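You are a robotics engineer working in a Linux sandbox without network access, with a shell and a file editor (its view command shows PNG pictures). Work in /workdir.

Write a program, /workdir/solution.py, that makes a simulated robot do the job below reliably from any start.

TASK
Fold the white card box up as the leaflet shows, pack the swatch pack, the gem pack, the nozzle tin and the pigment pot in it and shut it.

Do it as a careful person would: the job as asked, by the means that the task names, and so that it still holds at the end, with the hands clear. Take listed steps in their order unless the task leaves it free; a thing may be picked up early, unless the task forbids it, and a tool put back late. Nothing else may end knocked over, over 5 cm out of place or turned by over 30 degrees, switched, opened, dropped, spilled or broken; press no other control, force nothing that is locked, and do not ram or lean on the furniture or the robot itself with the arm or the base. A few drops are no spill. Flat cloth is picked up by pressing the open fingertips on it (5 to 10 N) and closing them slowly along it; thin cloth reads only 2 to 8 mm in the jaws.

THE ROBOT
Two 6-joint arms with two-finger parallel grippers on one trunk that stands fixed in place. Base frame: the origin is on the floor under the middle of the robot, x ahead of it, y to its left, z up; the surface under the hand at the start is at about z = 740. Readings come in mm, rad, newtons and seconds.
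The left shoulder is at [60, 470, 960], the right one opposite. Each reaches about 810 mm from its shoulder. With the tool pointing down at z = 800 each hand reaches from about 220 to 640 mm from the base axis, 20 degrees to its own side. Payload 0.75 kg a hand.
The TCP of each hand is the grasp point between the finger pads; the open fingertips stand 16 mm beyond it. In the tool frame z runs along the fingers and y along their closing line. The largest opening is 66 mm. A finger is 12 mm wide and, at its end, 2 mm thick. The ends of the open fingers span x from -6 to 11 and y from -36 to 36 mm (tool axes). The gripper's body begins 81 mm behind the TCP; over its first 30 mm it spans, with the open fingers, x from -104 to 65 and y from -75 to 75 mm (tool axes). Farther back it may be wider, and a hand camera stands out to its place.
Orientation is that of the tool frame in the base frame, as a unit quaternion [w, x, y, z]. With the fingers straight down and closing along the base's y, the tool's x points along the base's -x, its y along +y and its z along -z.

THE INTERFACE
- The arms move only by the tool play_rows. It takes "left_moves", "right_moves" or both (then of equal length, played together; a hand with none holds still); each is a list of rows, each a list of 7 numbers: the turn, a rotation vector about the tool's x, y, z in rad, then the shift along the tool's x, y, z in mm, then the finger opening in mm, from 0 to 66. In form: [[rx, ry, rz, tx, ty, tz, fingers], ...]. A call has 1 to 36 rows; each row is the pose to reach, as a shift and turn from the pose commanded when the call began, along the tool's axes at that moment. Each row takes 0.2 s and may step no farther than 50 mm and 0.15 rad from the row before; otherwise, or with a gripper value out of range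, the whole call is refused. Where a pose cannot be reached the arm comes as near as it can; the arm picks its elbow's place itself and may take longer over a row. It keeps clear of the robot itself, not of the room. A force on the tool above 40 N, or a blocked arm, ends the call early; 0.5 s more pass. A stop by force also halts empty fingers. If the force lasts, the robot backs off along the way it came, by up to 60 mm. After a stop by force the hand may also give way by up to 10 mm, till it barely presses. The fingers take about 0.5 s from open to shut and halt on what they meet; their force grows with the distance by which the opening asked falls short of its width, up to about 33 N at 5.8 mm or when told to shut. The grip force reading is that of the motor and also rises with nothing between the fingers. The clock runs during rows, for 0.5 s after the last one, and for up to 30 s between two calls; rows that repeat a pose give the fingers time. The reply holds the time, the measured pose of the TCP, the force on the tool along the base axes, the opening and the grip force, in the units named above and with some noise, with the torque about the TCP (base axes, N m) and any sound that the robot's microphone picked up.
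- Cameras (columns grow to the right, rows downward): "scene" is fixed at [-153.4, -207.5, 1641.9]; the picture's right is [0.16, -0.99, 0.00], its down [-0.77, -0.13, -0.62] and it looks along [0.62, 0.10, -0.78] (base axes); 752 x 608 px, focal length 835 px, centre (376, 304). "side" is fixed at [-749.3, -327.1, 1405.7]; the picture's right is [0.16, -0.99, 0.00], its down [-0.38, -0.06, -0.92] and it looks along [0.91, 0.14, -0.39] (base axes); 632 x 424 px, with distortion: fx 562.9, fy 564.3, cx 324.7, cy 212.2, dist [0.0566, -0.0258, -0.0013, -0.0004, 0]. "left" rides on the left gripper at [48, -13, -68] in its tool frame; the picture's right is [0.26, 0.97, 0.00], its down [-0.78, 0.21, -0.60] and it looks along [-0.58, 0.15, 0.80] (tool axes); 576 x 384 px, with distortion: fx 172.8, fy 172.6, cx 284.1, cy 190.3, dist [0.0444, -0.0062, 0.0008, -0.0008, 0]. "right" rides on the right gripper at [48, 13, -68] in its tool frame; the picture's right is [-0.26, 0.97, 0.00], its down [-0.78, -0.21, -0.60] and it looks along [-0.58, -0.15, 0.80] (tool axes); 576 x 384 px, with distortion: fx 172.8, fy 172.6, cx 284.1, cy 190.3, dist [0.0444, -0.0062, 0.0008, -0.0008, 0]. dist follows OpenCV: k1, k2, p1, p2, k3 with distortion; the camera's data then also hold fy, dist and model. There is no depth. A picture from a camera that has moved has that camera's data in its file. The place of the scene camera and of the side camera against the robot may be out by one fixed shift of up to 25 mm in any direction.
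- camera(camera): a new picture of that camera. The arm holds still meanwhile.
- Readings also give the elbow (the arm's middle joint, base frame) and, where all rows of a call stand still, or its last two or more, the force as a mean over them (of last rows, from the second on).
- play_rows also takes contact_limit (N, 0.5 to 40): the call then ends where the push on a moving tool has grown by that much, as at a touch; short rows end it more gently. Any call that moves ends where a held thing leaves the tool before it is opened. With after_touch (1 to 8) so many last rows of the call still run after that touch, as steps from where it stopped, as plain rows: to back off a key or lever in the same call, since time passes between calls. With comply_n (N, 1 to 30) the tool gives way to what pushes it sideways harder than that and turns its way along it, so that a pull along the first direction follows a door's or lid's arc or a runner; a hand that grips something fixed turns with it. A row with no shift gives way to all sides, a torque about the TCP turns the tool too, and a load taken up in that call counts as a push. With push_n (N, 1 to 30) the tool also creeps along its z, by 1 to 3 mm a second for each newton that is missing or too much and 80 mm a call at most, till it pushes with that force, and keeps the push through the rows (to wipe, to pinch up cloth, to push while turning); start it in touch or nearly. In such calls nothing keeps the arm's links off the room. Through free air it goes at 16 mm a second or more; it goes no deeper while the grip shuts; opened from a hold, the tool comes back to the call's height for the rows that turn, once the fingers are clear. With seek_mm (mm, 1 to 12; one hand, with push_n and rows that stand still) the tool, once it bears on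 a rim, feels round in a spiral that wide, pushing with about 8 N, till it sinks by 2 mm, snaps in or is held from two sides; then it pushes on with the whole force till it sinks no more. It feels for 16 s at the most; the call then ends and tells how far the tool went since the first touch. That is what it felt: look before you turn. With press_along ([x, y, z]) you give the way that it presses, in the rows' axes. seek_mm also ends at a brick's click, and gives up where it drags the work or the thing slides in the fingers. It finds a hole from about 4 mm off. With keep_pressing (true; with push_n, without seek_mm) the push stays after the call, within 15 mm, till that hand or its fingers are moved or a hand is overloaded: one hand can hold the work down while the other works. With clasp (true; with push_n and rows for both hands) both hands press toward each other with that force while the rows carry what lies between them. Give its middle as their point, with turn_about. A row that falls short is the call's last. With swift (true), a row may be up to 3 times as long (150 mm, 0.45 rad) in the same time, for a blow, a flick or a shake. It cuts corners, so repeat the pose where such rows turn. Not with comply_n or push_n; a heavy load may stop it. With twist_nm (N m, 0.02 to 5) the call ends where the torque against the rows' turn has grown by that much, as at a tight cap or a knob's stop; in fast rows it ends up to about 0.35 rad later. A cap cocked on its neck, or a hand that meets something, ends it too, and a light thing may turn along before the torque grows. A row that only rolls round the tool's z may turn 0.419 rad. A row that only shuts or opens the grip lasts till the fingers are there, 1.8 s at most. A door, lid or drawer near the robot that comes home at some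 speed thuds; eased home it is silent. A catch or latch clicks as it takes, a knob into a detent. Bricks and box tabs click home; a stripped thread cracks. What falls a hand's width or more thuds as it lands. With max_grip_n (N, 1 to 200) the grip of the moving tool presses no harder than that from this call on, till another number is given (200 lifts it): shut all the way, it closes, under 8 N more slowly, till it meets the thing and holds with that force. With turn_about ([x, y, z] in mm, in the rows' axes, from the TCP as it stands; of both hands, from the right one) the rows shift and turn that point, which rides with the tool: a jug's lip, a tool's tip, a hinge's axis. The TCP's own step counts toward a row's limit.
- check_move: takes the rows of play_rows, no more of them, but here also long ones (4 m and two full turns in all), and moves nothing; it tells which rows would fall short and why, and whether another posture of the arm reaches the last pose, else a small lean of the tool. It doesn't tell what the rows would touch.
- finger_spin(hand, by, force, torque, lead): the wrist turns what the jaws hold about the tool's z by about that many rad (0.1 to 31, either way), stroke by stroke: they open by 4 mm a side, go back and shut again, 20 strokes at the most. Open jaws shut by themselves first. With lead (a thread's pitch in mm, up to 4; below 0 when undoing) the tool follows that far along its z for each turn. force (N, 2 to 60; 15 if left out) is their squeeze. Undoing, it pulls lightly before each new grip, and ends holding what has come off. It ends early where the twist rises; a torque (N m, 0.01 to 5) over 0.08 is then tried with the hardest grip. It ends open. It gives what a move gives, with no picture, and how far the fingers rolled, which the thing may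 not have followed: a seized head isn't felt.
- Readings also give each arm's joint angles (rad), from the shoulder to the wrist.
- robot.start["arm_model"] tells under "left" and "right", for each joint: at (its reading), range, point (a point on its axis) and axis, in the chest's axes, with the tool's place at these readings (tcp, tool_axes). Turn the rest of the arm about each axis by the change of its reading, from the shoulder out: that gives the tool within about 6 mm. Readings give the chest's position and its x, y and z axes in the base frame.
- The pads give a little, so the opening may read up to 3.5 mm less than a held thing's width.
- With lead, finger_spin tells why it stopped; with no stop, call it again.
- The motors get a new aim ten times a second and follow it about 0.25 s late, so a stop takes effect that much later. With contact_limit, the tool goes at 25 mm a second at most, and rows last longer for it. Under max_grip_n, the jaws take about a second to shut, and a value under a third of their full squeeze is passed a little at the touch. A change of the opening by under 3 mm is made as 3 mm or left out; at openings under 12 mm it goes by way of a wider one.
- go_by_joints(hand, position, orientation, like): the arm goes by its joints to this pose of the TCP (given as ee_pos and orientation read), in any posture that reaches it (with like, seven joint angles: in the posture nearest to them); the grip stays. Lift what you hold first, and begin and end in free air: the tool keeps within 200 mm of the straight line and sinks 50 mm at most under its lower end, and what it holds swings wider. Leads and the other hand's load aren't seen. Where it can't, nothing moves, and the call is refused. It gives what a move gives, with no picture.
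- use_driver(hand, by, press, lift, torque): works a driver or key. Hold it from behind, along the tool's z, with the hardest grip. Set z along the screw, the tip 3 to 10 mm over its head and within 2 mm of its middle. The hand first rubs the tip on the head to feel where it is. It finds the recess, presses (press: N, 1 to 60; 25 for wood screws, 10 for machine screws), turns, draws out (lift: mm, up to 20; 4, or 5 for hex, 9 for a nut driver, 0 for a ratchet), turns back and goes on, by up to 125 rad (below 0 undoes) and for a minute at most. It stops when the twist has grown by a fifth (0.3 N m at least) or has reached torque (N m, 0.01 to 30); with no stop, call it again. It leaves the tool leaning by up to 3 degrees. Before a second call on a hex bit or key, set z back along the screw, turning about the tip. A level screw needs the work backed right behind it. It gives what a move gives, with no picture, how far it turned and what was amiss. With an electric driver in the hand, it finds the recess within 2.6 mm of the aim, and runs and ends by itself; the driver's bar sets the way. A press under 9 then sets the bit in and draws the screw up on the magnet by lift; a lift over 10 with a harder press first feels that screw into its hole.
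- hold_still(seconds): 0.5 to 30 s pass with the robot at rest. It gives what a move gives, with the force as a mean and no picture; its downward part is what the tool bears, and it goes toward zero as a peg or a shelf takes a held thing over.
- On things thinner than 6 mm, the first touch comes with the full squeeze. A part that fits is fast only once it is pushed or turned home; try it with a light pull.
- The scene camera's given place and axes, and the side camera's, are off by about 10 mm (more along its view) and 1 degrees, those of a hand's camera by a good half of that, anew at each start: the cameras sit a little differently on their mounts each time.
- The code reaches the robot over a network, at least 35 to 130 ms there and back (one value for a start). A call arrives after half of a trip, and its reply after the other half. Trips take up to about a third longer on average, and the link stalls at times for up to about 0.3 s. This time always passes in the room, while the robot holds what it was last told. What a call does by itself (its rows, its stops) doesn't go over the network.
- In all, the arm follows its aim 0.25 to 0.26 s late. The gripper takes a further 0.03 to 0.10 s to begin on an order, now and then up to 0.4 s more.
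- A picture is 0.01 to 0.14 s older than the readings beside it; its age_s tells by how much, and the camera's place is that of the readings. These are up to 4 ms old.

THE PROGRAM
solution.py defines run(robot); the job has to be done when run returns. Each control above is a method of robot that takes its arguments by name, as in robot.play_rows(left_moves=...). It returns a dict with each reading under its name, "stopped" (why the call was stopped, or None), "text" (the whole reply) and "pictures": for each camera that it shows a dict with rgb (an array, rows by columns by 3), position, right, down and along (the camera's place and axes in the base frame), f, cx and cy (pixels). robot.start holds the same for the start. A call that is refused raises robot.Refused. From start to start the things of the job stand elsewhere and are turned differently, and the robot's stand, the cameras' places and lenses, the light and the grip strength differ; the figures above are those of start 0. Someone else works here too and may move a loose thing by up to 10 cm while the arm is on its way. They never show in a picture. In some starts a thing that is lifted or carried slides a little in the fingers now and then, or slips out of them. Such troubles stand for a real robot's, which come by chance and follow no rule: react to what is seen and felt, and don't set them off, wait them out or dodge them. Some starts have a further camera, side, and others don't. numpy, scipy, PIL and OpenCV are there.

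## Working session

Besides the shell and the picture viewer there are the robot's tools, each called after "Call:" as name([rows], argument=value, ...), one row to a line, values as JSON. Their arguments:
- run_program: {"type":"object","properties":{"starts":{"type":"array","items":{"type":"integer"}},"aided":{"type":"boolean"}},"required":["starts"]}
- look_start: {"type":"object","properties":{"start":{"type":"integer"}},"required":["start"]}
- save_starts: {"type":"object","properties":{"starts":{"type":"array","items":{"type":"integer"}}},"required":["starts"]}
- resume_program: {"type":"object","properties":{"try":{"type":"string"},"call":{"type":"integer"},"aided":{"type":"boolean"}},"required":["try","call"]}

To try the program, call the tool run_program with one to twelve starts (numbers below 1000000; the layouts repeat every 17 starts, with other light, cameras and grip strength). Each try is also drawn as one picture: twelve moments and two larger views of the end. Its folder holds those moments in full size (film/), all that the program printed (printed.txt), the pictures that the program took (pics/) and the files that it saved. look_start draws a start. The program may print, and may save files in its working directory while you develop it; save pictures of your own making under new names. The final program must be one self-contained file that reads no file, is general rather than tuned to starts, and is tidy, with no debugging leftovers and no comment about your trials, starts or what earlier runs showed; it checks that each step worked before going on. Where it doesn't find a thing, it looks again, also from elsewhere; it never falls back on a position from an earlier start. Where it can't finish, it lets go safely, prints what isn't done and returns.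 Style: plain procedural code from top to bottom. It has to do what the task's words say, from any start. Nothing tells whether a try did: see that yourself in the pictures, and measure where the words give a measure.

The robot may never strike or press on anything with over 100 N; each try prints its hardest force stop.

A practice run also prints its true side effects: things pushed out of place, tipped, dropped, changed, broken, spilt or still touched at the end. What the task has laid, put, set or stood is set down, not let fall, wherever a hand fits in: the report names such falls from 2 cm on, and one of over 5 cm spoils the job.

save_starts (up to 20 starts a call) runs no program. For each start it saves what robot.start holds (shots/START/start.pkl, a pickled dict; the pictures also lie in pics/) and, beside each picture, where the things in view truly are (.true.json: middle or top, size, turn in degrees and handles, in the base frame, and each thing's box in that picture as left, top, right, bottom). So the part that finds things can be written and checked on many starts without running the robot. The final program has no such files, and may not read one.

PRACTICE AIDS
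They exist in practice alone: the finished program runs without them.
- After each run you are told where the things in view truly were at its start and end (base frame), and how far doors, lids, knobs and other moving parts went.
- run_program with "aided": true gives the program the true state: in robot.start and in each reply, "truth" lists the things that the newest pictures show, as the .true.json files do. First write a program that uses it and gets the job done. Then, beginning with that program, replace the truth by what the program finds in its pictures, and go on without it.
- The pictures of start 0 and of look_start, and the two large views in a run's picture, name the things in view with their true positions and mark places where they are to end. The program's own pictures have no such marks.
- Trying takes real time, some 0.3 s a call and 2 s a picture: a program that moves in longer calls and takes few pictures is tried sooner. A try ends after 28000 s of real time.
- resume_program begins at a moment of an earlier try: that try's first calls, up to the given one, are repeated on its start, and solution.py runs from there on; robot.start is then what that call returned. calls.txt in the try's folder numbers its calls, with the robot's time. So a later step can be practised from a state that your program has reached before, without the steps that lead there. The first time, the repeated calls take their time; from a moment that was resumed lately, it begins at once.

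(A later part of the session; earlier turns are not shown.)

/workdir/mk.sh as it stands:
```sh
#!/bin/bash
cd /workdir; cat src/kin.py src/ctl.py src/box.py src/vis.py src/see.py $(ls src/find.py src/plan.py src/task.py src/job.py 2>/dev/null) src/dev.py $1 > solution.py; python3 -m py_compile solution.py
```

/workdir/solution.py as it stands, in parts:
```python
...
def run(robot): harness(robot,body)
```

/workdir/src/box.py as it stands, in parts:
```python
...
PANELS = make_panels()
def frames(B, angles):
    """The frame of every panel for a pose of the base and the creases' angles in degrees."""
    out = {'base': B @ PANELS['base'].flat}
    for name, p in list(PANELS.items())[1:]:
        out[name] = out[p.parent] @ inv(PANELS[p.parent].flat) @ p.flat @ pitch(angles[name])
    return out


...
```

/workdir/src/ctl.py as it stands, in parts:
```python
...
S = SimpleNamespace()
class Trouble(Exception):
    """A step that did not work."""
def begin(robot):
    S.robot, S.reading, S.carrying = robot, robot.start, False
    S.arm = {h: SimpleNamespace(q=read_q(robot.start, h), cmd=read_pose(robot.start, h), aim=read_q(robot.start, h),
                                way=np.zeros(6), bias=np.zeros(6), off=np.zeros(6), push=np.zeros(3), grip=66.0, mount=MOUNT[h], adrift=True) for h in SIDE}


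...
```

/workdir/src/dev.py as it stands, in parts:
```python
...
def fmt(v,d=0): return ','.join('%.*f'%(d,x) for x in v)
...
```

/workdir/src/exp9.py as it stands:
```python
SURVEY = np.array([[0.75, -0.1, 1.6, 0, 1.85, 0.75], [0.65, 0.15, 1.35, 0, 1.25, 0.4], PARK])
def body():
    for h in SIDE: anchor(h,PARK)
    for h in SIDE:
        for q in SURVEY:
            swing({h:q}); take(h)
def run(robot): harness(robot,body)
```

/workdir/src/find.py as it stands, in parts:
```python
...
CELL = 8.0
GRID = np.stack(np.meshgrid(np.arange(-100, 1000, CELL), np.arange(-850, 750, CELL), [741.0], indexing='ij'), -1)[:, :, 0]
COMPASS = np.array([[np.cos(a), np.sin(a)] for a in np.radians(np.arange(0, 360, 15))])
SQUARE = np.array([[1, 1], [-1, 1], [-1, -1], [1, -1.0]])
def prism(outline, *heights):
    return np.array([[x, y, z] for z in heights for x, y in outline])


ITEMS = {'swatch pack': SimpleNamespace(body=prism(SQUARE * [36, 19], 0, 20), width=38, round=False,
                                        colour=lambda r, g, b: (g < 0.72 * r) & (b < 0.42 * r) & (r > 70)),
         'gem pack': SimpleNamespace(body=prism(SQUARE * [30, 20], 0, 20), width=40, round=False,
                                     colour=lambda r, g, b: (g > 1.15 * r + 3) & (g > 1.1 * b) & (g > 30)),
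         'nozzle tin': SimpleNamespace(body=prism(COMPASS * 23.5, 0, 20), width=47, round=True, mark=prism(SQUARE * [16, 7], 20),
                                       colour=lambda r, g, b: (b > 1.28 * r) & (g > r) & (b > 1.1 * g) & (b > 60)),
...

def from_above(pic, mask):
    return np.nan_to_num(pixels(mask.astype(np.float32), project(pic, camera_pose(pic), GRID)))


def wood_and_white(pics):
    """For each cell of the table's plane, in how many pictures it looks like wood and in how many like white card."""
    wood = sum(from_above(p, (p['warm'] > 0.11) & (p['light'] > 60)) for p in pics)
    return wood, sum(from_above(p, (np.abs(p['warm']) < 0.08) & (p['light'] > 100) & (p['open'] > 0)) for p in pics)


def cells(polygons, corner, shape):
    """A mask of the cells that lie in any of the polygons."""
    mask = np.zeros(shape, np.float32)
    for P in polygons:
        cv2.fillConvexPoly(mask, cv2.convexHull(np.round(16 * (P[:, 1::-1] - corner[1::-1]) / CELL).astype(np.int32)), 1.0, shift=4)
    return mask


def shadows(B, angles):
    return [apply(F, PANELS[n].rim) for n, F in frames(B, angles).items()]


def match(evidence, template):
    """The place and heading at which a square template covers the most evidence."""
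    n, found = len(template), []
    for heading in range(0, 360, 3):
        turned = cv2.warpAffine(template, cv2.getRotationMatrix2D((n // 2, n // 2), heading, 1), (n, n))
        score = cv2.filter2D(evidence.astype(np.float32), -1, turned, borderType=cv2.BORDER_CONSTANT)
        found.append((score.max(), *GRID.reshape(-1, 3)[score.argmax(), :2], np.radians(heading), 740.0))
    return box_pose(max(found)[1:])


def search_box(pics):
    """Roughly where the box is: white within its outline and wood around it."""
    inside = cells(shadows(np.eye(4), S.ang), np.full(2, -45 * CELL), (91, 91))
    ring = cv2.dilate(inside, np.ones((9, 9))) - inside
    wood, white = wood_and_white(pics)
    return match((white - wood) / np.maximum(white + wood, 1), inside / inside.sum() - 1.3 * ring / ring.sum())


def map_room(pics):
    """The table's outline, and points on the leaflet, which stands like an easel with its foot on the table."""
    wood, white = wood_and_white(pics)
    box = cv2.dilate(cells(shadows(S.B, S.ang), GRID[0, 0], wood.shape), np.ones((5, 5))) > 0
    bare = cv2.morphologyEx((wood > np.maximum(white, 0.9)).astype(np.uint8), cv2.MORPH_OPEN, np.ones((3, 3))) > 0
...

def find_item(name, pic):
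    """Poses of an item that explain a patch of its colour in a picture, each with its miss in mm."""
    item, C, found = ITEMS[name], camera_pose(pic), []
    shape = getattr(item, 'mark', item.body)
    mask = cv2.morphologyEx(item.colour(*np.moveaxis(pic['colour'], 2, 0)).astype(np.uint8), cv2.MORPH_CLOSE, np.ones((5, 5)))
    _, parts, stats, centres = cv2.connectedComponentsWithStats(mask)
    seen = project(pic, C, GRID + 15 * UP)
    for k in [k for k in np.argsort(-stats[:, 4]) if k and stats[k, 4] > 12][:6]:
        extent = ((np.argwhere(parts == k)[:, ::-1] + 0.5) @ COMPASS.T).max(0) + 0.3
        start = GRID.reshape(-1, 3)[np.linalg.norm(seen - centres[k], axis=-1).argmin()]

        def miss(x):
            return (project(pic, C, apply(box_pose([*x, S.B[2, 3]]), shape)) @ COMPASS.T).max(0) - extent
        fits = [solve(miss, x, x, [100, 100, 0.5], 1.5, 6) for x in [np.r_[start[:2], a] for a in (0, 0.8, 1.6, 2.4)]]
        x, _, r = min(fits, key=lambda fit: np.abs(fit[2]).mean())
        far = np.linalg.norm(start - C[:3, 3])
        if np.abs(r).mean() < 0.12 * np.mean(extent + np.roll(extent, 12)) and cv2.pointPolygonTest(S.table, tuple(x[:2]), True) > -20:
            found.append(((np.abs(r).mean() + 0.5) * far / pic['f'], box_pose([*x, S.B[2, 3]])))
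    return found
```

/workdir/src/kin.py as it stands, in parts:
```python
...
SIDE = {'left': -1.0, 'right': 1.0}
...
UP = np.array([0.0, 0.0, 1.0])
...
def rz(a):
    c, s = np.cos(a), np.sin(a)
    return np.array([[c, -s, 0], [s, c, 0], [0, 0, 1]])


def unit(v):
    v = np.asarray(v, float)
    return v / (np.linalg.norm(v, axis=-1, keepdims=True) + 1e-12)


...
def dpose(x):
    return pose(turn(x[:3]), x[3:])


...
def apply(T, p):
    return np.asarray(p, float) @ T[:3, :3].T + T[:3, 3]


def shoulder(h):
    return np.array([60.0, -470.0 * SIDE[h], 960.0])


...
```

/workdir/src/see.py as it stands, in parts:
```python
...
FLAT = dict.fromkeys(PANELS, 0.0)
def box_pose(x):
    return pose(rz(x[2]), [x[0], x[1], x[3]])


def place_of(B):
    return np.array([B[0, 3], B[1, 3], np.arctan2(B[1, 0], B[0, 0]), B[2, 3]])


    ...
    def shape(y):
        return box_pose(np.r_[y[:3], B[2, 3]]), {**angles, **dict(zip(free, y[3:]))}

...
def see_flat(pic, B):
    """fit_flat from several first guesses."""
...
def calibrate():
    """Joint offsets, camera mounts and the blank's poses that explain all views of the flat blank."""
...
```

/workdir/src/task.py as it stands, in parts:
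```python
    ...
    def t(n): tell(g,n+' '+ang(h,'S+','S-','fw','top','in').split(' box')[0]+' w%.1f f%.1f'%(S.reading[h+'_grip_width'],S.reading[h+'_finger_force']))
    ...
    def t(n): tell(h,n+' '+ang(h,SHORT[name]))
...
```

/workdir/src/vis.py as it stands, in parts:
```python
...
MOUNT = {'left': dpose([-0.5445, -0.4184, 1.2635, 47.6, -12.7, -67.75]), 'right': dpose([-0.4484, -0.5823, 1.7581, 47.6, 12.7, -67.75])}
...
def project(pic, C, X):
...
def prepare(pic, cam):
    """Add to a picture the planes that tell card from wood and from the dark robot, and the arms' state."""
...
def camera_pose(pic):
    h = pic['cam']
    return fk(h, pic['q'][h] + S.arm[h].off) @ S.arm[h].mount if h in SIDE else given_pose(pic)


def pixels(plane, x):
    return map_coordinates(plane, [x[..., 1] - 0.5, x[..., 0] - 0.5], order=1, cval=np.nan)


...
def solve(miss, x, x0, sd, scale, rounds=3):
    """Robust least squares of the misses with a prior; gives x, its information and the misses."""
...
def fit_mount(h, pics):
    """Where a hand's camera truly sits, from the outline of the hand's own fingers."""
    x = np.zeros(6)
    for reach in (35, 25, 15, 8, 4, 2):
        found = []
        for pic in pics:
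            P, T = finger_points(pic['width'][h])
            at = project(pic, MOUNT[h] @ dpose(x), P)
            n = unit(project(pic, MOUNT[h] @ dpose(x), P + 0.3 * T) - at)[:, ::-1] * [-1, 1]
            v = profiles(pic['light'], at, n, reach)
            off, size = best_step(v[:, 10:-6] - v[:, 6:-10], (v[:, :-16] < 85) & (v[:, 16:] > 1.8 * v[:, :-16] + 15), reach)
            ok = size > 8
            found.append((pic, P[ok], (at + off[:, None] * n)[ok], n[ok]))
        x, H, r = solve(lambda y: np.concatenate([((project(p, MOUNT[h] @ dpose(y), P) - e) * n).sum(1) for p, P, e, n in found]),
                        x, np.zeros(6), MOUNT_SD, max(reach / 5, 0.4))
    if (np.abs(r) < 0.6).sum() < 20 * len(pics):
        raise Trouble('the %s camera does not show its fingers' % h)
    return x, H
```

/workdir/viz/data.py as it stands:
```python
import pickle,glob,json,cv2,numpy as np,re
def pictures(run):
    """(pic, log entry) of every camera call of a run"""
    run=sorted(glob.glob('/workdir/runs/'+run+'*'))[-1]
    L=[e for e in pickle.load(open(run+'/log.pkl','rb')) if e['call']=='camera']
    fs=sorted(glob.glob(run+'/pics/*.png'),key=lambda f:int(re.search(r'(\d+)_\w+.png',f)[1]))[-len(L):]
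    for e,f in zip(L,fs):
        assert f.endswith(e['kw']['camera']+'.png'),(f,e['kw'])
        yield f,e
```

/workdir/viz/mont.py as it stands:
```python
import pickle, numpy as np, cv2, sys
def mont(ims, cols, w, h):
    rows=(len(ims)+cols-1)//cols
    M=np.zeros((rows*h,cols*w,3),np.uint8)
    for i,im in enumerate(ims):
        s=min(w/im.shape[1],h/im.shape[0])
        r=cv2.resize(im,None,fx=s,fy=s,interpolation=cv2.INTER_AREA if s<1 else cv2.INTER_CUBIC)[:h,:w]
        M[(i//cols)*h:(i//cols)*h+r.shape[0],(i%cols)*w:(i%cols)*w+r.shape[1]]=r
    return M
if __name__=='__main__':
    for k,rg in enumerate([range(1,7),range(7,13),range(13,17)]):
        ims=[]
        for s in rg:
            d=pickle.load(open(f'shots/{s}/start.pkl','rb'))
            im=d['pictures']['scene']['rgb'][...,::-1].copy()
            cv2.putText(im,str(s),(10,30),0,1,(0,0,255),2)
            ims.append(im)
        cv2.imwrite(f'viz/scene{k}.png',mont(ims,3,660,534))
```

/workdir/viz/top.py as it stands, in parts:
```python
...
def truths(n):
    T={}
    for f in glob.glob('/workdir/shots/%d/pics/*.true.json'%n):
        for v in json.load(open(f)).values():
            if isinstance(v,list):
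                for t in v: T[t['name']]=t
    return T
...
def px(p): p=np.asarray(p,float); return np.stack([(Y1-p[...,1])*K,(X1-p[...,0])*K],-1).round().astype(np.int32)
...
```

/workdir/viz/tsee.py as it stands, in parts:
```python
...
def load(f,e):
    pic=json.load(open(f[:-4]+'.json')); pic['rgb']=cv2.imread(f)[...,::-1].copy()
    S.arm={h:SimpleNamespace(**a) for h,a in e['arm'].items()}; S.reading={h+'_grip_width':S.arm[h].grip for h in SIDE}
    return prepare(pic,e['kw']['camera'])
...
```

```bash
cd /workdir && python3 - <<'E'
s=open('src/find.py').read()
a=s.index("def wood_and_white"); b=s.index("def find_item")
s=s[:a]+'''def wood_and_white(pics):
    """For each cell of the table's plane, in how many pictures it looks like wood and in how many like white card."""
    wood = sum(from_above(p, (p['warm'] > 0.085) & (p['light'] > 60) & (p['open'] > 0)) for p in pics)
    return wood, sum(from_above(p, (np.abs(p['warm']) < 0.065) & (p['light'] > 105) & (p['open'] > 0)) for p in pics)


def cells(polygons, corner=GRID[0, 0], shape=GRID.shape[:2], grow=0):
    """A mask of the cells that lie in or near any of the polygons."""
    mask = np.zeros(shape, np.float32)
    for P in polygons:
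        cv2.fillConvexPoly(mask, cv2.convexHull(np.round(16 * (P[:, 1::-1] - corner[1::-1]) / CELL).astype(np.int32)), 1.0, shift=4)
    return cv2.dilate(mask, np.ones((2 * grow + 1,) * 2))


def shadows(B, angles):
    return [apply(F, PANELS[n].rim) for n, F in frames(B, angles).items()]


def match(evidence, template, count):
    """The distinct poses at which a square template covers the most evidence."""
    n, found, poses = len(template), [], []
    for heading in range(0, 360, 3):
        turned = cv2.warpAffine(template, cv2.getRotationMatrix2D((n // 2, n // 2), heading, 1), (n, n))
        score = cv2.filter2D(evidence.astype(np.float32), -1, turned, borderType=cv2.BORDER_CONSTANT)
        peaks = np.argwhere((score == cv2.dilate(score, np.ones((15, 15)))) & (score > 0.5 * score.max()))
        found += [(-score[i, j], *GRID[i, j, :2], np.radians(heading), S.B[2, 3]) for i, j in peaks[:20]]
    for x in sorted(found):
        if len(poses) < count and all(np.abs(box_pose(x[1:]) - B)[:2].max(0) @ [200, 0, 0, 1] > 80 for B in poses):
            poses.append(box_pose(x[1:]))
    return poses


def search_box(pics, count):
    """Rough poses that the box may have: white within its outline and wood around it."""
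    inside, wider = [cells(shadows(np.eye(4), S.ang), np.full(2, -45 * CELL), (91, 91), grow) for grow in (0, 4)]
    wood, white = wood_and_white(pics)
    return match((white - wood) / np.maximum(white + wood, 1), inside / inside.sum() - 1.3 * (wider - inside) / (wider - inside).sum(), count)


def map_room(pics):
    """The table's edges, the walls that may stand along its far ones, and the leaflet, a board that leans back from its foot."""
    wood, white = wood_and_white(pics)
    box = cells(shadows(S.B, S.ang), grow=2) > 0
    bare = cv2.morphologyEx((wood > np.maximum(white, 0.9)).astype(np.uint8), cv2.MORPH_OPEN, np.ones((3, 3))) > 0
    _, parts = cv2.connectedComponents((bare | box).astype(np.uint8))
    top = (bare & (parts == parts[box][0])).astype(np.uint8)
    rim = GRID[top > cv2.erode(top, np.ones((3, 3)))]
    sides = [np.array([rz(a + k * np.pi / 2)[:, 0] for k in range(4)]) for a in np.radians(np.arange(0, 90, 1))]
    normals = max(sides, key=lambda N: np.exp((rim @ N.T - np.percentile(rim @ N.T, 99, axis=0)).clip(None, 0) / 12).sum())
    S.table = np.c_[normals, -np.percentile(rim @ normals.T, 97, axis=0)]
    S.walls = np.array([e - [0, 0, 0, 30] for e in S.table if max(e @ np.r_[shoulder(h), 1] for h in SIDE) < -90]).reshape(-1, 4)
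    template = np.zeros((71, 71), np.float32)
    template[30:43, 3:68] = -1
    template[35:43, 9:62] = 1
    L = match((on_table(GRID) > 12) * (wood < 0.5) * (white > 0.9) * ~box, template, 1)[0]
    board = [(d, w, max(1.42 * d, 0)) for d in np.arange(-6, 190, 13) for w in np.arange(-220, 221, 22)]
    S.around['leaflet'] = apply(L, board + [(d, w, z) for d in range(60, 181, 30) for w in (-220, 220) for z in range(0, int(1.4 * d), 30)])


def on_table(P):
    """How far within the table's edges points lie."""
    return -(P @ S.table[:, :3].T + S.table[:, 3]).max(-1)


'''+s[b:]
s=s.replace("cv2.pointPolygonTest(S.table, tuple(x[:2]), True) > -20","on_table(np.r_[x[:2], 0]) > -20")
s+='''

def find_blank(pics):
    """Find the flat blank in the pictures and keep those that show it as views for the calibration."""
    tried = []
    for B in search_box(pics, 6):
        fits = [see_flat(pic, B) for pic in pics]
        tried.append((sum(max(f.agree - 0.55 * f.count, 0) for f in fits), B, fits))
        if sum(f.agree > max(0.75 * f.count, 250) for f in fits) > 1:
            break
    score, S.B, fits = max(tried, key=lambda t: t[0])
    if score < 40:
        raise Trouble('the flat box is not to be seen')
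    S.places, S.views = [place_of(S.B)], []
    keep_views(fits)


def keep_views(fits):
    for f in fits:
        f.place = len(S.places) - 1
        S.views += [f] * bool(f.agree > max(70, 0.55 * f.count))
    return calibrate()
'''
open('src/find.py','w').write(s)
E
./mk.sh src/exp9.py; cat > viz/tfind.py <<'E'
import sys; sys.path.insert(0,'/workdir/viz')
exec(open('/workdir/viz/top.py').read().split("if __name__")[0])
exec(open('/workdir/viz/tsee.py').read().split("if __name__")[0])
def draw(n):
    im=top(n); 
    for e,c in [(e,(0,255,255)) for e in S.table]+[(e,(0,0,255)) for e in S.walls]:
        p=-e[3]*e[:3]; t=np.cross(UP,e[:3]); cv2.line(im,tuple(map(int,px(p-1500*t))),tuple(map(int,px(p+1500*t))),c,1)
    for p in px(S.around['leaflet']): cv2.circle(im,tuple(map(int,p)),1,(255,0,255),-1)
    return im
ims=[]; WORLD={}
for n in map(int,sys.argv[1:]):
    st=pickle.load(open('/workdir/shots/%d/start.pkl'%n,'rb')); T=truths(n)
    use=[load(f,e) for f,e in pictures('052_start%d'%n)] if glob.glob('/workdir/runs/052_start%d'%n) else []
    use=[p for k,p in enumerate(use) if k%3<2]
    begin(SimpleNamespace(start=st)); S.ang=dict(FLAT); S.around={}; S.B=box_pose([0,0,0,740])
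    use+=[prepare(dict(st['pictures'][c]),c) for c in SIDE]; t=time.time()
    S.mounts={h:fit_mount(h,[p for p in use if p['cam']==h]) for h in SIDE}
    for h in SIDE: S.arm[h].mount=MOUNT[h]@dpose(S.mounts[h][0])
    b=T['white card box']; x=np.array([*b['centre'][:2],np.radians(b['yaw']-90),740.])
    def err(B): d=place_of(B)-x; d[2]=(d[2]+np.pi)%(2*np.pi)-np.pi; return fmt(d[:3]*[1,1,57.3])
    find_blank(use); map_room(use); out=''
    for k in ITEMS:
        f=sorted([f for p in use for f in find_item(k,p)],key=lambda f:f[0])
        out+=' |'+k[:3]+' '+' '.join('%.1f:'%a+fmt(B[:2,3]-T[k]['centre'][:2]) for a,B in f[:3] if k in T)
    print(n,'%.0fs'%(time.time()-t),err(S.B),' '.join('%s%d/%d'%(v.hand[0],v.agree,v.count) for v in S.views),out)
    ims.append(draw(n))
cv2.imwrite('/workdir/viz/a.png',mont(ims,3,560,380))
E
python3 viz/tfind.py 18 27 29 22 24 19
```

```text
18 11s -4,1,0 l71/71 r247/268 l137/158 r220/271  |swa 1.9:-5,2 2.3:-5,4 |gem 5.0:0,2 6.1:-2,2 6.5:-3,1 |noz  |pig 2.5:-4,2 2.7:-3,1 3.7:-5,6
27 11s 1,-1,-0 l94/97 r244/299 l127/154 r193/194  |swa 1.8:4,-3 7.9:-5,-5 12.8:20,-2 |gem 3.9:4,-5 4.8:4,-3 5.0:3,-2 |noz 3.6:-0,-2 4.0:-0,-3 |pig 1.8:4,-4 2.3:3,-2 2.5:3,-3
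29 16s 5,1,-1 r218/319 l172/202 r209/267  |swa 2.3:6,0 2.6:6,-0 2.7:7,-0 |gem 4.8:8,-4 5.0:12,-4 |noz 2.8:10,-1 4.3:5,-2 |pig 2.2:8,2 5.1:8,3 8.6:15,-1
22 2s -0,5,1 l119/119 l226/248 r278/280 r248/250 r373/444  |swa 2.4:-4,7 2.5:-6,8 2.9:-6,3 |gem 3.2:-3,3 4.8:-4,5 7.3:-2,11 |noz 2.8:-4,2 |pig 2.0:-5,6 2.2:-5,4 3.6:-6,5
24 2s 8,6,1 l86/88 l282/304 r287/326 r237/280 l150/170 r339/384  |swa 2.2:3,8 2.6:5,6 3.2:4,7 |gem 4.3:8,11 4.8:7,9 5.7:11,10 |noz 2.6:5,4 2.9:6,4 |pig 1.9:5,8
19 2s 6,-3,-1 l84/125 l146/147 r350/356 r152/157 r476/519  |swa 2.0:5,-5 2.6:8,-4 2.6:8,-5 |gem 3.5:8,-5 5.3:8,-4 8.5:8,-10 |noz 2.1:7,-3 3.4:5,-5 4.1:7,-3 |pig 1.9:7,-4 4.3:8,-4
```

View /workdir/viz/a.png

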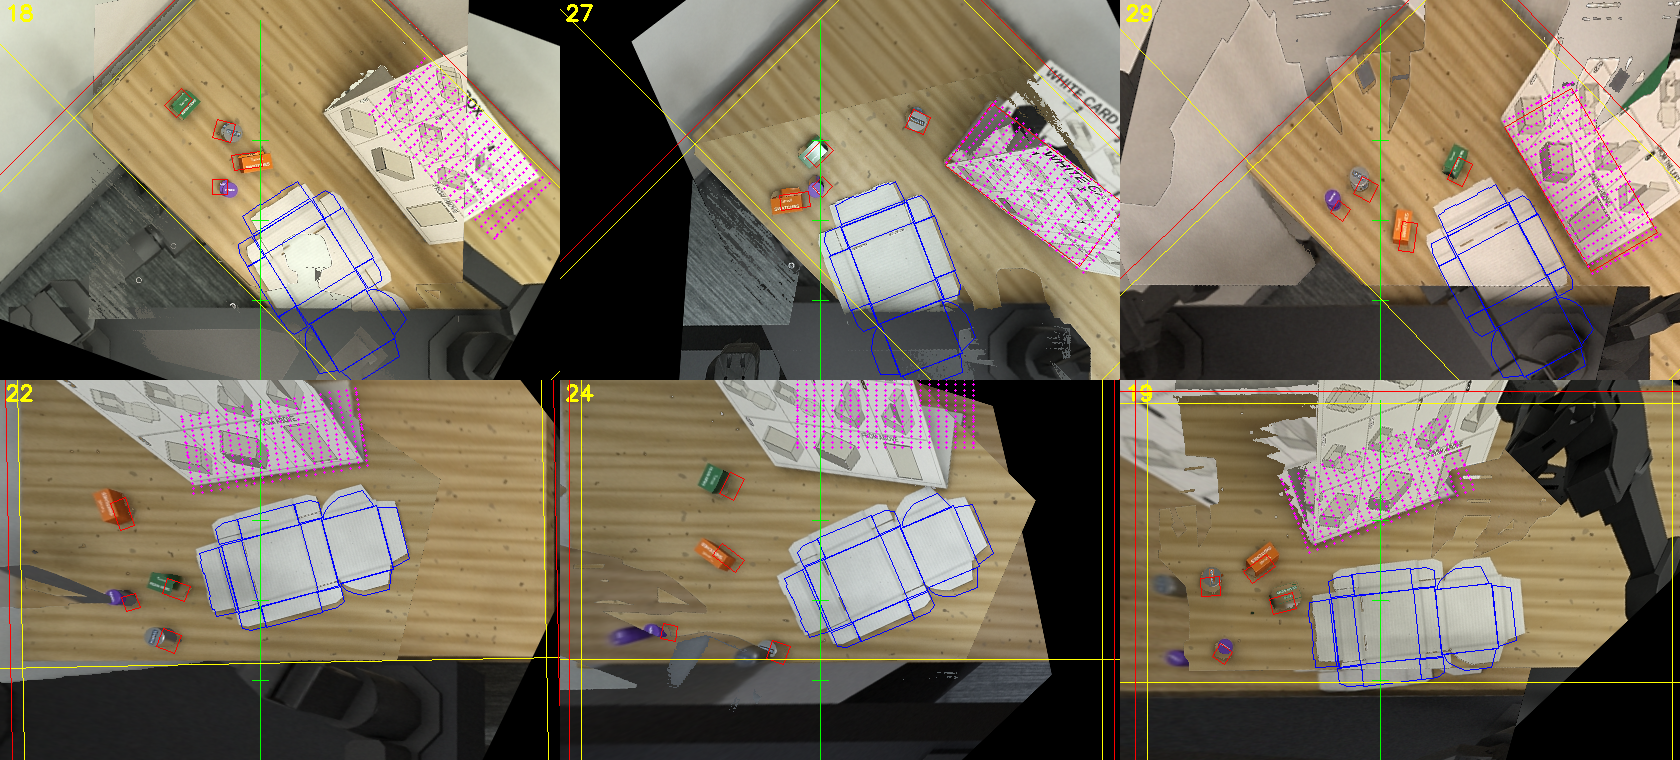

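```bash
cd /workdir && cat > /tmp/a.py <<'E'
import sys; sys.path.insert(0,'/workdir/viz')
exec(open('/workdir/viz/top.py').read().split("if __name__")[0])
exec(open('/workdir/viz/tsee.py').read().split("if __name__")[0])
ims=[]
for n in (18,27,29,22,24,19):
    T=truths(n); use=[load(f,e) for f,e in pictures('052_start%d'%n)]
    for k in ('gem pack','nozzle tin'):
        def q(p):
            uv=project(p,camera_pose(p),T[k]['centre']); return (np.nan_to_num(pixels(p['open'],uv[None]+np.array([[0,0],[25,25],[-25,-25],[25,-25],[-25,25]]))).sum())*1000-np.linalg.norm(camera_pose(p)[:3,3]-T[k]['centre'])
        for p in sorted(use,key=q)[-2:]:
            uv=project(p,camera_pose(p),T[k]['centre']); m=ITEMS[k].colour(*np.moveaxis(p['colour'],2,0)); ij=np.argwhere(m)[:,::-1]; ij=ij[np.linalg.norm(ij-uv,axis=1)<45]
            c=ij.mean(0) if len(ij) else uv
            im=cv2.resize(cv2.getRectSubPix(p['rgb'][...,::-1].copy(),(51,51),tuple(map(float,c.round()))),None,fx=4,fy=4,interpolation=0)
            mm=cv2.resize(cv2.getRectSubPix(m.astype(np.uint8),(51,51),tuple(map(float,c.round()))),None,fx=4,fy=4,interpolation=0)
            im[(mm-cv2.erode(mm,np.ones((3,3))))>0]=(0,0,255); ims.append(im)
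cv2.imwrite('/workdir/viz/a.png',mont(ims,8,204,204))
E
python3 /tmp/a.py
```

```text
(no output)
```

View /workdir/viz/a.png

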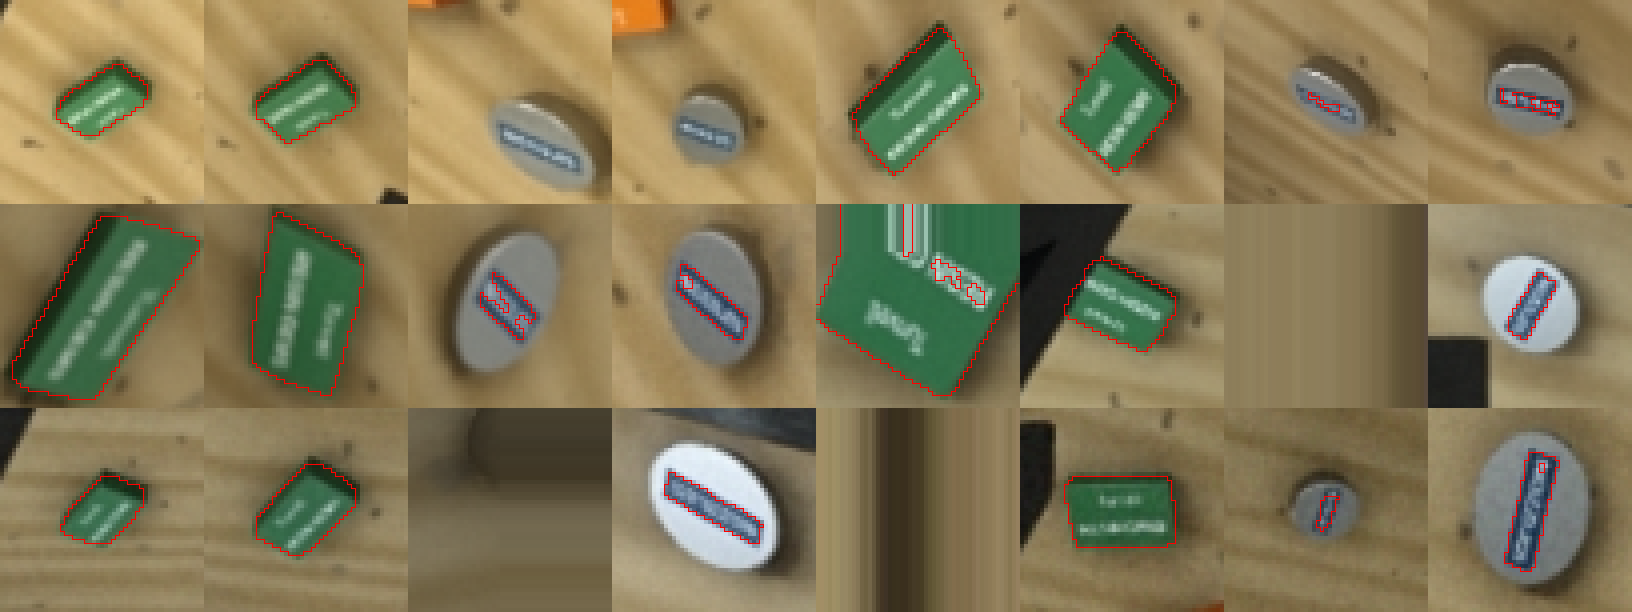

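```bash
cd /workdir && python3 - <<'E'
s=open('src/find.py').read()
a=s.index("ITEMS = {"); b=s.index("def from_above")
s=s[:a]+'''ITEMS = {'swatch pack': prism(SQUARE * [36, 19], 0, 20), 'gem pack': prism(SQUARE * [30, 20], 0, 20),
         'nozzle tin': prism(COMPASS * 23.5, 0, 20), 'pigment pot': prism(COMPASS * 18.5, 0, 22)}
PATCHES = [('swatch pack', ITEMS['swatch pack'], lambda r, g, b: (g < 0.73 * r) & (b < 0.44 * r) & (r > 70)),
           ('gem pack', ITEMS['gem pack'], lambda r, g, b: (g > 1.05 * r) & (g > 1.2 * b) & (g > 30)),
           ('nozzle tin', prism(COMPASS * 23, 20), lambda r, g, b: (r - b < 0.08 * (r + g + b)) & (abs(2 * g - r - b) < 0.25 * g) & (g > 65)),
           ('nozzle tin', prism(SQUARE * [18.5, 5.5], 20), lambda r, g, b: (b > 1.2 * r) & (g > r) & (b > 1.08 * g) & (b > 50)),
           ('pigment pot', ITEMS['pigment pot'], lambda r, g, b: (b > 1.15 * g) & (r > 1.1 * g) & (b > 40))]


'''+s[b:]
a=s.index("def find_item"); b=s.index("def find_blank")
s=s[:a]+'''def fit_patch(pic, patch, shape):
    """The pose of a shape on the table that covers a patch of a picture, and its doubt in mm (None where it does not fit)."""
    C, spots = camera_pose(pic), np.argwhere(patch)[:, ::-1] + 0.5
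    extent = (spots @ COMPASS.T).max(0) + 0.3
    size = np.mean(extent + np.roll(extent, 12))
    start = GRID.reshape(-1, 3)[np.linalg.norm(project(pic, C, GRID + 15 * UP) - spots.mean(0), axis=-1).argmin()]

    def miss(x):
        return (project(pic, C, apply(box_pose([*x[:3], S.B[2, 3]]), shape)) @ COMPASS.T).max(0) + x[3] - extent
    fits = [solve(miss, x, x, [100, 100, 0.5, 3], 1.0, 6) for x in [np.r_[start[:2], a, 0] for a in (0, 0.8, 1.6, 2.4)]]
    x, _, r = min(fits, key=lambda fit: np.abs(fit[2]).mean())
    if np.abs(r).mean() < 0.5 + 0.02 * size and abs(x[3]) < 1.3 + 0.035 * size and on_table(np.r_[x[:2], 0]) > -20:
        return (np.abs(r).mean() + 0.3 * abs(x[3]) + 0.5) * np.linalg.norm(start - C[:3, 3]) / pic['f'], box_pose([*x[:3], S.B[2, 3]])


def find_item(name, pics):
    """The poses at which the pictures show an item, the surest first."""
    found = []
    for pic in pics:
        clear = cv2.erode(np.pad(pic['open'][1:-1, 1:-1], 1), np.ones((3, 3))) + (pic['colour'].std(2) > 0.2 * pic['colour'].mean(2))
        clear[[0, -1]] = clear[:, [0, -1]] = 0
        for shape, colour in [p[1:] for p in PATCHES if p[0] == name]:
            mask = cv2.morphologyEx(colour(*np.moveaxis(pic['colour'], 2, 0)).astype(np.uint8), cv2.MORPH_CLOSE, np.ones((3, 3)))
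            count, parts, stats, _ = cv2.connectedComponentsWithStats(mask)
            whole = [k for k in range(1, count) if 25 < stats[k, 4] < 30000 and (clear[parts == k] > 0).mean() > 0.7]
            found += [fit_patch(pic, parts == k, shape) for k in sorted(whole, key=lambda k: -stats[k, 4])[:6]]
    return [B for _, B in sorted(filter(None, found), key=lambda f: f[0])]


'''+s[b:]
s=s.replace("""        clear = cv2.erode(np.pad(pic['open'][1:-1, 1:-1], 1), np.ones((3, 3))) + (pic['colour'].std(2) > 0.2 * pic['colour'].mean(2))
        clear[[0, -1]] = clear[:, [0, -1]] = 0
""","").replace("(clear[parts == k] > 0).mean() > 0.7","clear[parts == k].mean() > 0.8").replace("""    for pic in pics:
        for shape""","""    for pic in pics:
        clear = np.maximum(pic['open'], pic['colour'].std(2) > 0.15 * pic['colour'].mean(2))
        for shape""")
s=s.replace("    L = match((on_table(GRID) > 12) * (wood < 0.5) * (white > 0.9) * ~box, template, 1)[0]\n",
"    poses = match((on_table(GRID) > 12) * (wood < 0.5) * (white > 0.9) * ~box, template, 12)\n    L = max(poses, key=lambda L: unit(L[:3, 3] - S.B[:3, 3]) @ L[:3, 0] > 0.3)\n")
open('src/find.py','w').write(s)
s=open('viz/tfind.py').read()
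s=s.replace("f=sorted([f for p in use for f in find_item(k,p)],key=lambda f:f[0])","f=find_item(k,use)").replace("""' '.join('%.1f:'%a+fmt(B[:2,3]-T[k]['centre'][:2]) for a,B in f[:3] if k in T)""","""' '.join(fmt(B[:2,3]-T[k]['centre'][:2])+(':%d'%((np.degrees(place_of(B)[2])-T[k]['yaw']+90)%180-90) if 'pack' in k else '') for B in f[:2] if k in T)+' n%d bad%d'%(len(f),sum(np.linalg.norm(B[:2,3]-T[k]['centre'][:2])>40 for B in f if k in T))""").replace("' '.join('%s%d/%d'%(v.hand[0],v.agree,v.count) for v in S.views)","len(S.views)").replace("mont(ims,3,560,380)","mont(ims,4,420,285)")
open('viz/tfind.py','w').write(s)
E
./mk.sh src/exp9.py; python3 viz/tfind.py 18 27 29 22 24 19 3 4 6 9 11 13 14 15 16 17
```

```text
18 16s -4,1,0 4  |swa -5,2:-1 -5,4:0 n2 bad0 |gem -2,1:-1 -2,2:-1 n5 bad0 |noz -6,2 -6,1 n3 bad0 |pig -3,1 -4,1 n3 bad0
27 15s 1,-1,-0 4  |swa 3,-3:-1 n1 bad0 |gem 4,-5:-4 3,-3:-3 n4 bad0 |noz -2,-3 -3,-2 n7 bad0 |pig 4,-4 3,-3 n4 bad0
29 20s 5,1,-1 3  |swa 6,0:1 7,-0:2 n4 bad0 |gem 7,-3:-2 11,-2:-1 n2 bad0 |noz 9,1 5,-4 n8 bad0 |pig 8,2 7,3 n2 bad0
22 3s -0,5,1 5  |swa -4,7:2 -7,8:0 n4 bad0 |gem -3,3:1 -4,5:1 n3 bad0 |noz -5,2 -5,2 n2 bad0 |pig -5,4 -5,6 n3 bad0
24 3s 8,6,1 6  |swa 3,8:0 5,5:0 n4 bad0 |gem 5,9:-3 7,11:10 n3 bad0 |noz 5,4 7,4 n3 bad0 |pig 5,8 n1 bad0
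19 3s 6,-3,-1 5  |swa 5,-6:-2 7,-5:0 n4 bad0 |gem 8,-5:0 8,-3:0 n3 bad0 |noz 6,-3 8,-3 n7 bad0 |pig 8,-4 n1 bad0
3 10s -2,-1,-0 2  |swa  n0 bad0 |gem 1,-1:-1 2,-2:1 n2 bad0 |noz 1,-0 1,-1 n4 bad0 |pig 3,-2 n1 bad0
4 5s -4,6,-3 2  |swa  n0 bad0 |gem 28,-15:-2 n1 bad0 |noz 8,1 8,0 n2 bad0 |pig 14,-9 n1 bad0
6 10s 0,1,-0 2  |swa -2,1:0 n1 bad0 |gem -0,3:2 -1,1:3 n2 bad0 |noz -3,1 -3,1 n2 bad0 |pig -1,2 -1,2 n2 bad0
9 1s 3,-5,2 2  |swa -5,1:0 -4,0:2 n2 bad0 |gem -6,-6:3 n1 bad0 |noz -9,-1 -10,-1 n4 bad0 |pig -1,3 n1 bad0
11 8s 10,-2,2 2  |swa 2,-3:3 2,-3:1 n2 bad0 |gem 4,2:3 n1 bad0 |noz 3,0 6,2 n2 bad0 |pig -7,-3 n1 bad0
13 9s 7,1,-0 2  |swa 5,2:0 5,-3:0 n2 bad0 |gem 8,1:3 n1 bad0 |noz 4,2 5,1 n3 bad0 |pig  n0 bad0
14 8s 12,-1,1 2  |swa 4,7:2 n1 bad0 |gem 14,4:3 n1 bad0 |noz 3,1 5,1 n4 bad0 |pig 8,3 n1 bad0
15 7s 12,-7,1 2  |swa 4,-5:0 n1 bad0 |gem  n0 bad0 |noz 5,-7 4,-8 n3 bad0 |pig  n0 bad0
16 7s 6,0,0 2  |swa -1,-0:1 -0,-2:0 n2 bad0 |gem 2,0:0 2,0:0 n2 bad0 |noz 3,-2 2,-3 n2 bad0 |pig 0,-1 1,-1 n2 bad0
17 9s -1,-1,-1 2  |swa -0,-1:0 n1 bad0 |gem 1,-3:0 -1,-3:-1 n2 bad0 |noz 1,-1 -1,-1 n4 bad0 |pig 0,-3 n1 bad0
```

View /workdir/viz/a.png

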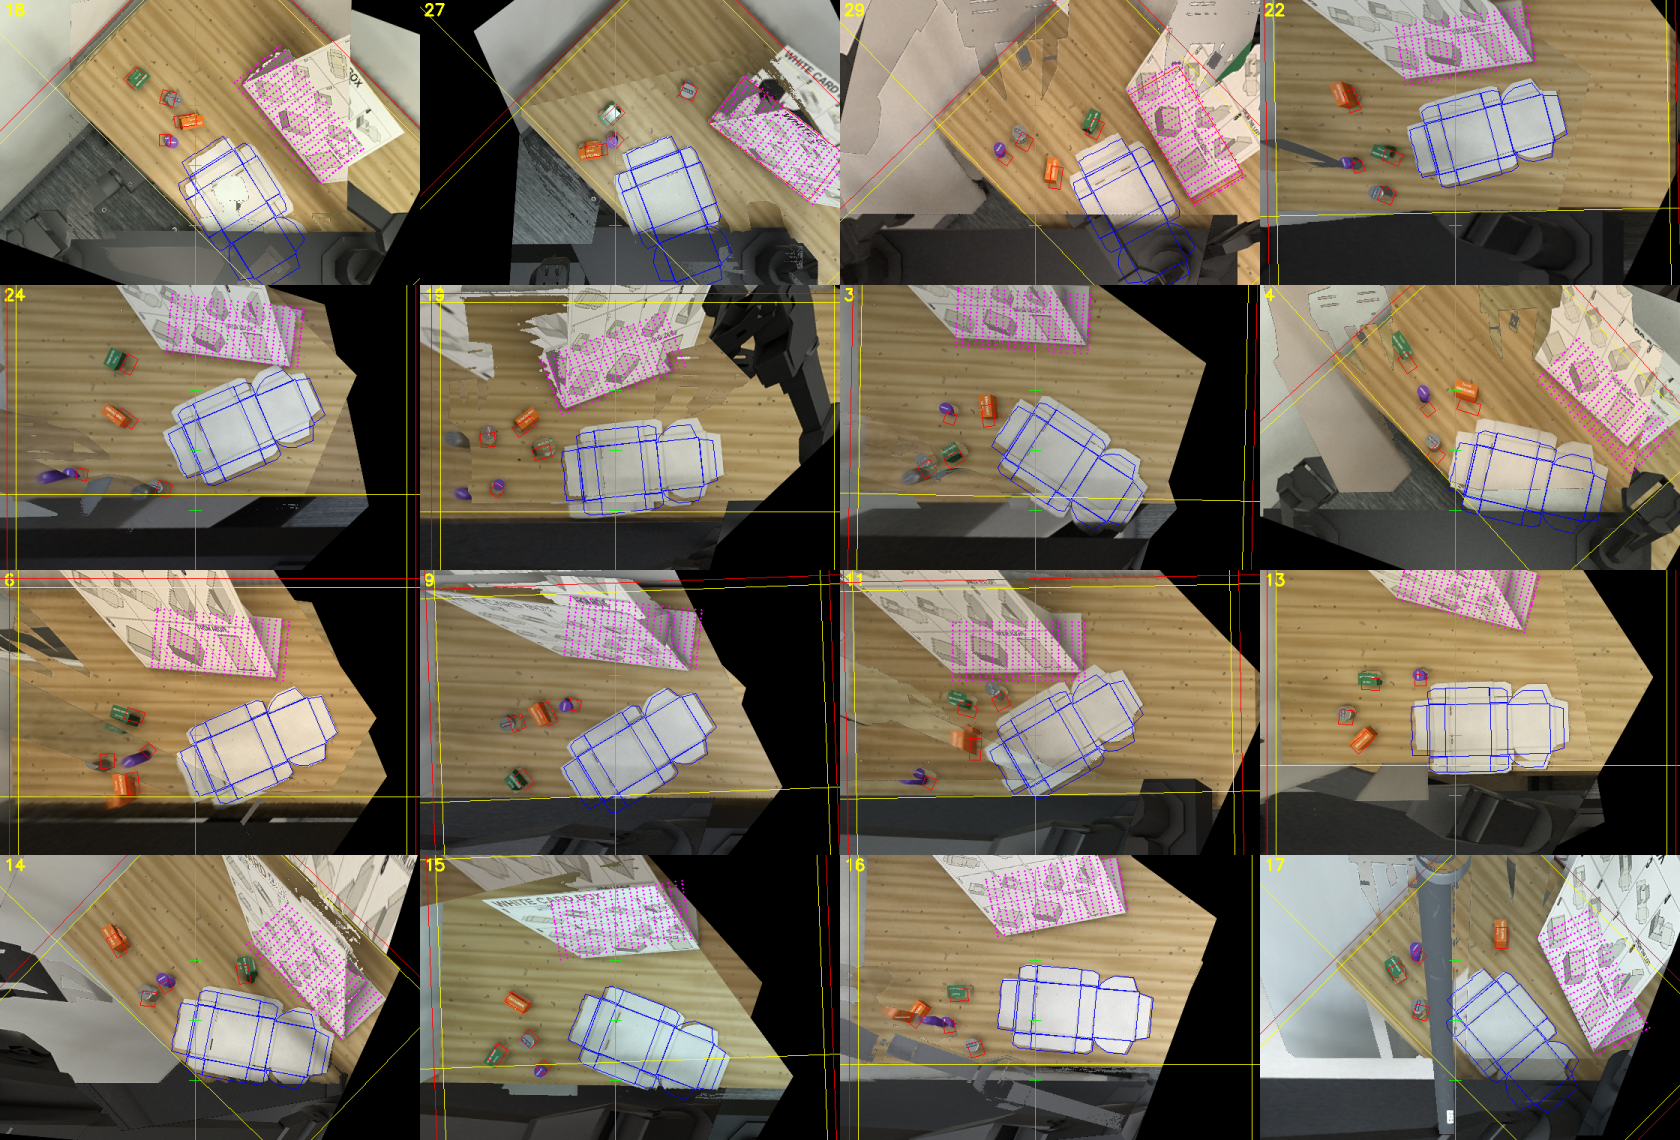

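```bash
cd /workdir
for r in 032_start8 033_start8 043_start8 044_start8; do echo "--- $r"; ls runs/$r | grep -v -e pkl -e film -e pics | tr '\n' ' '; f=runs/$r/solution.py; [ -f $f ] && sed -n '/^def body/,$p' $f | cut -c1-220; done; grep -v '^   ##' runs/033_start8/printed.txt | cut -c1-170 | head -24; echo; cut -c1-170 runs/044_start8/printed.txt | head -14; cut -c1-150 runs/043_start8/printed.txt | head -16
```

```text
--- 032_start8
calls.txt printed.txt solution.py def body():
    h=fold_up('right side',150,'base',BASE_SPOTS,(-50,-25,0,25,50),28); lift_off(OTHER[h]); observe()
    h=fold_up('left side',172,'base',BASE_SPOTS,(-50,-25,0,25,50),6); lift_off(OTHER[h]); observe()
    mark('sides')
    for ear in ('right front ear','left front ear','right back ear','left back ear'):
        h=fold_ear(ear); lift_off(OTHER[h]); observe()
    mark('ears')
def run(robot): harness(robot,body,'/workdir/runs/023_start8/state_sides.pkl')
--- 033_start8
calls.txt printed.txt solution.py def body():
    for s in ('right side','left side'):
        h=fold_up(s,102,'base',BASE_SPOTS,(-25,0,25),3); lift_off(OTHER[h]); observe()
    mark('square')
    fold_front(); op2()
def run(robot): harness(robot,body,'/workdir/runs/032_start8/state_ears.pkl')
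--- 043_start8
calls.txt printed.txt solution.py def body():
    lift_off('right'); observe(); lock_front()
def run(robot): harness(robot,body,'/workdir/runs/033_start8/state_front1.pkl')
--- 044_start8
calls.txt printed.txt solution.py def body():
    h,g='left','right'
    move(g,shift([0,0,-9])@aimed(g),2.5)
    lean(g, [0, 0, -20]); set_grip(h,0,10); S.robot.hold_still(seconds=2)
    lift_off(g); lean(h, [0, 0, 0]); set_grip(h, 30); lift_off(h); observe(); mark('locked')
    for k in range(4): nip('lid flap')
    mark('flap')
def run(robot): harness(robot,body,'/workdir/runs/043_start8/state_over.pkl')
  S+=92.0 F+=82.6 F-=84.3 box 418 17 741 -174 r -19,70,46 miss 6.0,6.8,-0.4 F -9,12,5 w32
[317]  t=594: [ 419.   17. -264.] S+=88 S-=71 F+=82 F-=84 B+=85 B-=84 fw=0 top=0 in=11 bw=0
  S-=92.0 F+=82.6 F-=84.3 box 417 17 741 -173 l 22,-70,52 miss 1.3,-6.0,2.5 F -4,-9,-5 w31
[343]  t=636: [ 417.   17. -263.] S+=88 S-=85 F+=82 F-=84 B+=85 B-=84 fw=0 top=0 in=11 bw=0
== mark square call 343 t 635.8
  S+=84.9 S-=84.3 F+=88.8 F-=88.7 fw=84.3 top=7.9 in=29. l 48,-15,81 miss 0.7,-4.7,5.0 F 8,4,3 w50
[364]  t=679: [ 419.   18. -263.] S+=84 S-=84 F+=82 F-=84 B+=85 B-=84 fw=45 top=1 in=19 bw=0
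== mark front1 call 364 t 678.7
  S+=83.7 S-=83.9 F+=85.3 F-=85.4 fw=65.0 top=2.1 in=20. l 132,-1,67 miss 0.4,-1.2,1.5 F 4,4,1 w60
  S+=83.5 S-=83.6 F+=89.2 F-=89.2 fw=87.8 top=2.9 in=20. l 97,-2,66 miss 1.5,-1.5,1.0 F 5,2,2 w60
  S+=83.2 S-=83.3 F+=104.7 F-=104.8 fw=91.8 top=13.5 in=36. l 74,-3,64 miss 1.6,-3.3,1.3 F 8,3,3 w46
  S+=83.1 S-=83.1 F+=100.8 F-=100.9 fw=91.5 top=28.2 in=46. l 67,-3,59 miss -0.4,-3.3,2.0 F 5,3,6 w42
  S+=83.1 S-=83.1 F+=95.3 F-=95.3 fw=90.9 top=44.7 in=49. l 67,-4,53 miss -0.5,-3.6,2.2 F 5,1,4 w42
  S+=83.5 S-=83.5 F+=94.6 F-=94.6 fw=90.9 top=45.2 in=66. l 64,-4,47 miss -1.1,-3.9,6.3 F 6,3,8 w38
Traceback (most recent call last):
  File "solution.py", line 933, in harness
    try: body()
         ~~~~^^
  File "solution.py", line 989, in body
    fold_front(); op2()
                  ~~~^^
  File "solution.py", line 981, in op2
    move(h,o.T[k],4,o.width[k]); tell(h,ang(h,'S+','S-','F+','F-','fw','top','in')[:-21])
    ~~~~^^^^^^^^^^^^^^^^^^^^^^^

   ## 400 heard click, click
[411]  t=744: [ 419.   19. -263.] S+=89 S-=89 F+=89 F-=89 B+=85 B-=84 fw=89 top=85 in=93 bw=0 lid=0
== mark locked call 411 t 743.8
  nip lid flap right (0, -1, 0) [51.1 14.5 99.  48.9]
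  nipped bw=-0.1 lid=0.1 flap=1.0 box 419 19 742 -173 r -290,1,2 miss 3.4,1.0,1.1 F 0,1,24 w52
  rolled bw=-0.1 lid=0.1 flap=50.0 box 419 19 742 -173 r -287,1,20 miss -0.8,0.5,3.3 F -6,9,26 w42
[430]  t=780: [ 416.   25. -263.] S+=89 S-=89 B+=85 B-=84 top=85 bw=0 lid=0 W+=0 W-=0 flap=25
  nip lid flap right (0, -1, 0) [48.9 13.2 99.  47. ]
  nipped bw=-0.0 lid=-0.0 flap=25.2 box 416 25 742 -173 r -287,1,2 miss 4.7,0.7,0.9 F 2,-1,22 w46
  rolled bw=-0.0 lid=-0.0 flap=75.8 box 416 26 742 -173 r -283,0,18 miss 1.6,0.3,2.5 F -3,6,23 w36
[448]  t=813: [ 414.   29. -263.] S+=89 S-=89 B+=85 B-=84 top=85 bw=0 lid=0 W+=0 W-=0 flap=43
  nip lid flap right (0, 1, 0) [49.2 10.4 99.  46.5]
  nipped bw=-0.0 lid=0.0 flap=79.3 box 412 25 742 -173 r -274,2,3 miss 14.3,2.0,1.3 F 8,-1,22 w13
  rolled bw=-0.0 lid=0.0 flap=128.9 box 412 22 742 -173 r -277,2,5 miss 5.1,2.5,-7.2 F 0,1,14 w3
[370]  t=682: [ 419.   19. -263.] S+=84 S-=84 F+=82 F-=84 B+=85 B-=84 fw=45 top=1 in=19 bw=0
  rolled S+=84.6 S-=84.6 fw=90.6 top=36.1 in=104.0 w21.5 f22.5 r -30,43,3 miss 0.3,0.2,0.4 F -2,-1,20 w26
  pinched S+=87.6 S-=87.7 fw=90.5 top=58.7 in=120.6 w18.5 f20.3 r -30,43,3 miss 0.3,0.2,0.4 F -3,3,24 w26
  leaned S+=87.7 S-=87.8 fw=90.5 top=60.0 in=119.5 w8.0 f22.2 r -30,42,3 miss 0.3,-0.4,0.5 F -0,-1,23 w26
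== mark over call 397 t 730.2
   ## 400 heard click, click
  20 10 S+=89.0 S-=89.0 fw=89.6 top=87.2 in=93.3 w9.5 f9.3 r 72,62,56 miss 1.6,0.3,-1.3 F 1,3,24 w0
  28 6 S+=89.2 S-=89.2 fw=89.5 top=90.3 in=90.2 w9.2 f5.8 r 72,62,56 miss 1.3,0.4,-2.0 F -4,2,29 w0
  28 3 S+=89.2 S-=89.2 fw=89.5 top=90.4 in=90.1 w9.5 f2.7 r 72,62,56 miss 1.5,0.4,-1.9 F -5,3,31 w0
  off S+=89.2 S-=89.2 fw=89.5 top=90.4 in=90.1 w9.2 f2.9 r 75,62,132 miss 4.6,0.3,4.7 F -1,0,-3 w0
  20 S+=89.2 S-=89.2 fw=89.5 top=88.8 in=90.4 w20.2 f0.0 r 75,62,133 miss 4.7,0.0,5.6 F 1,0,-3 w0
```

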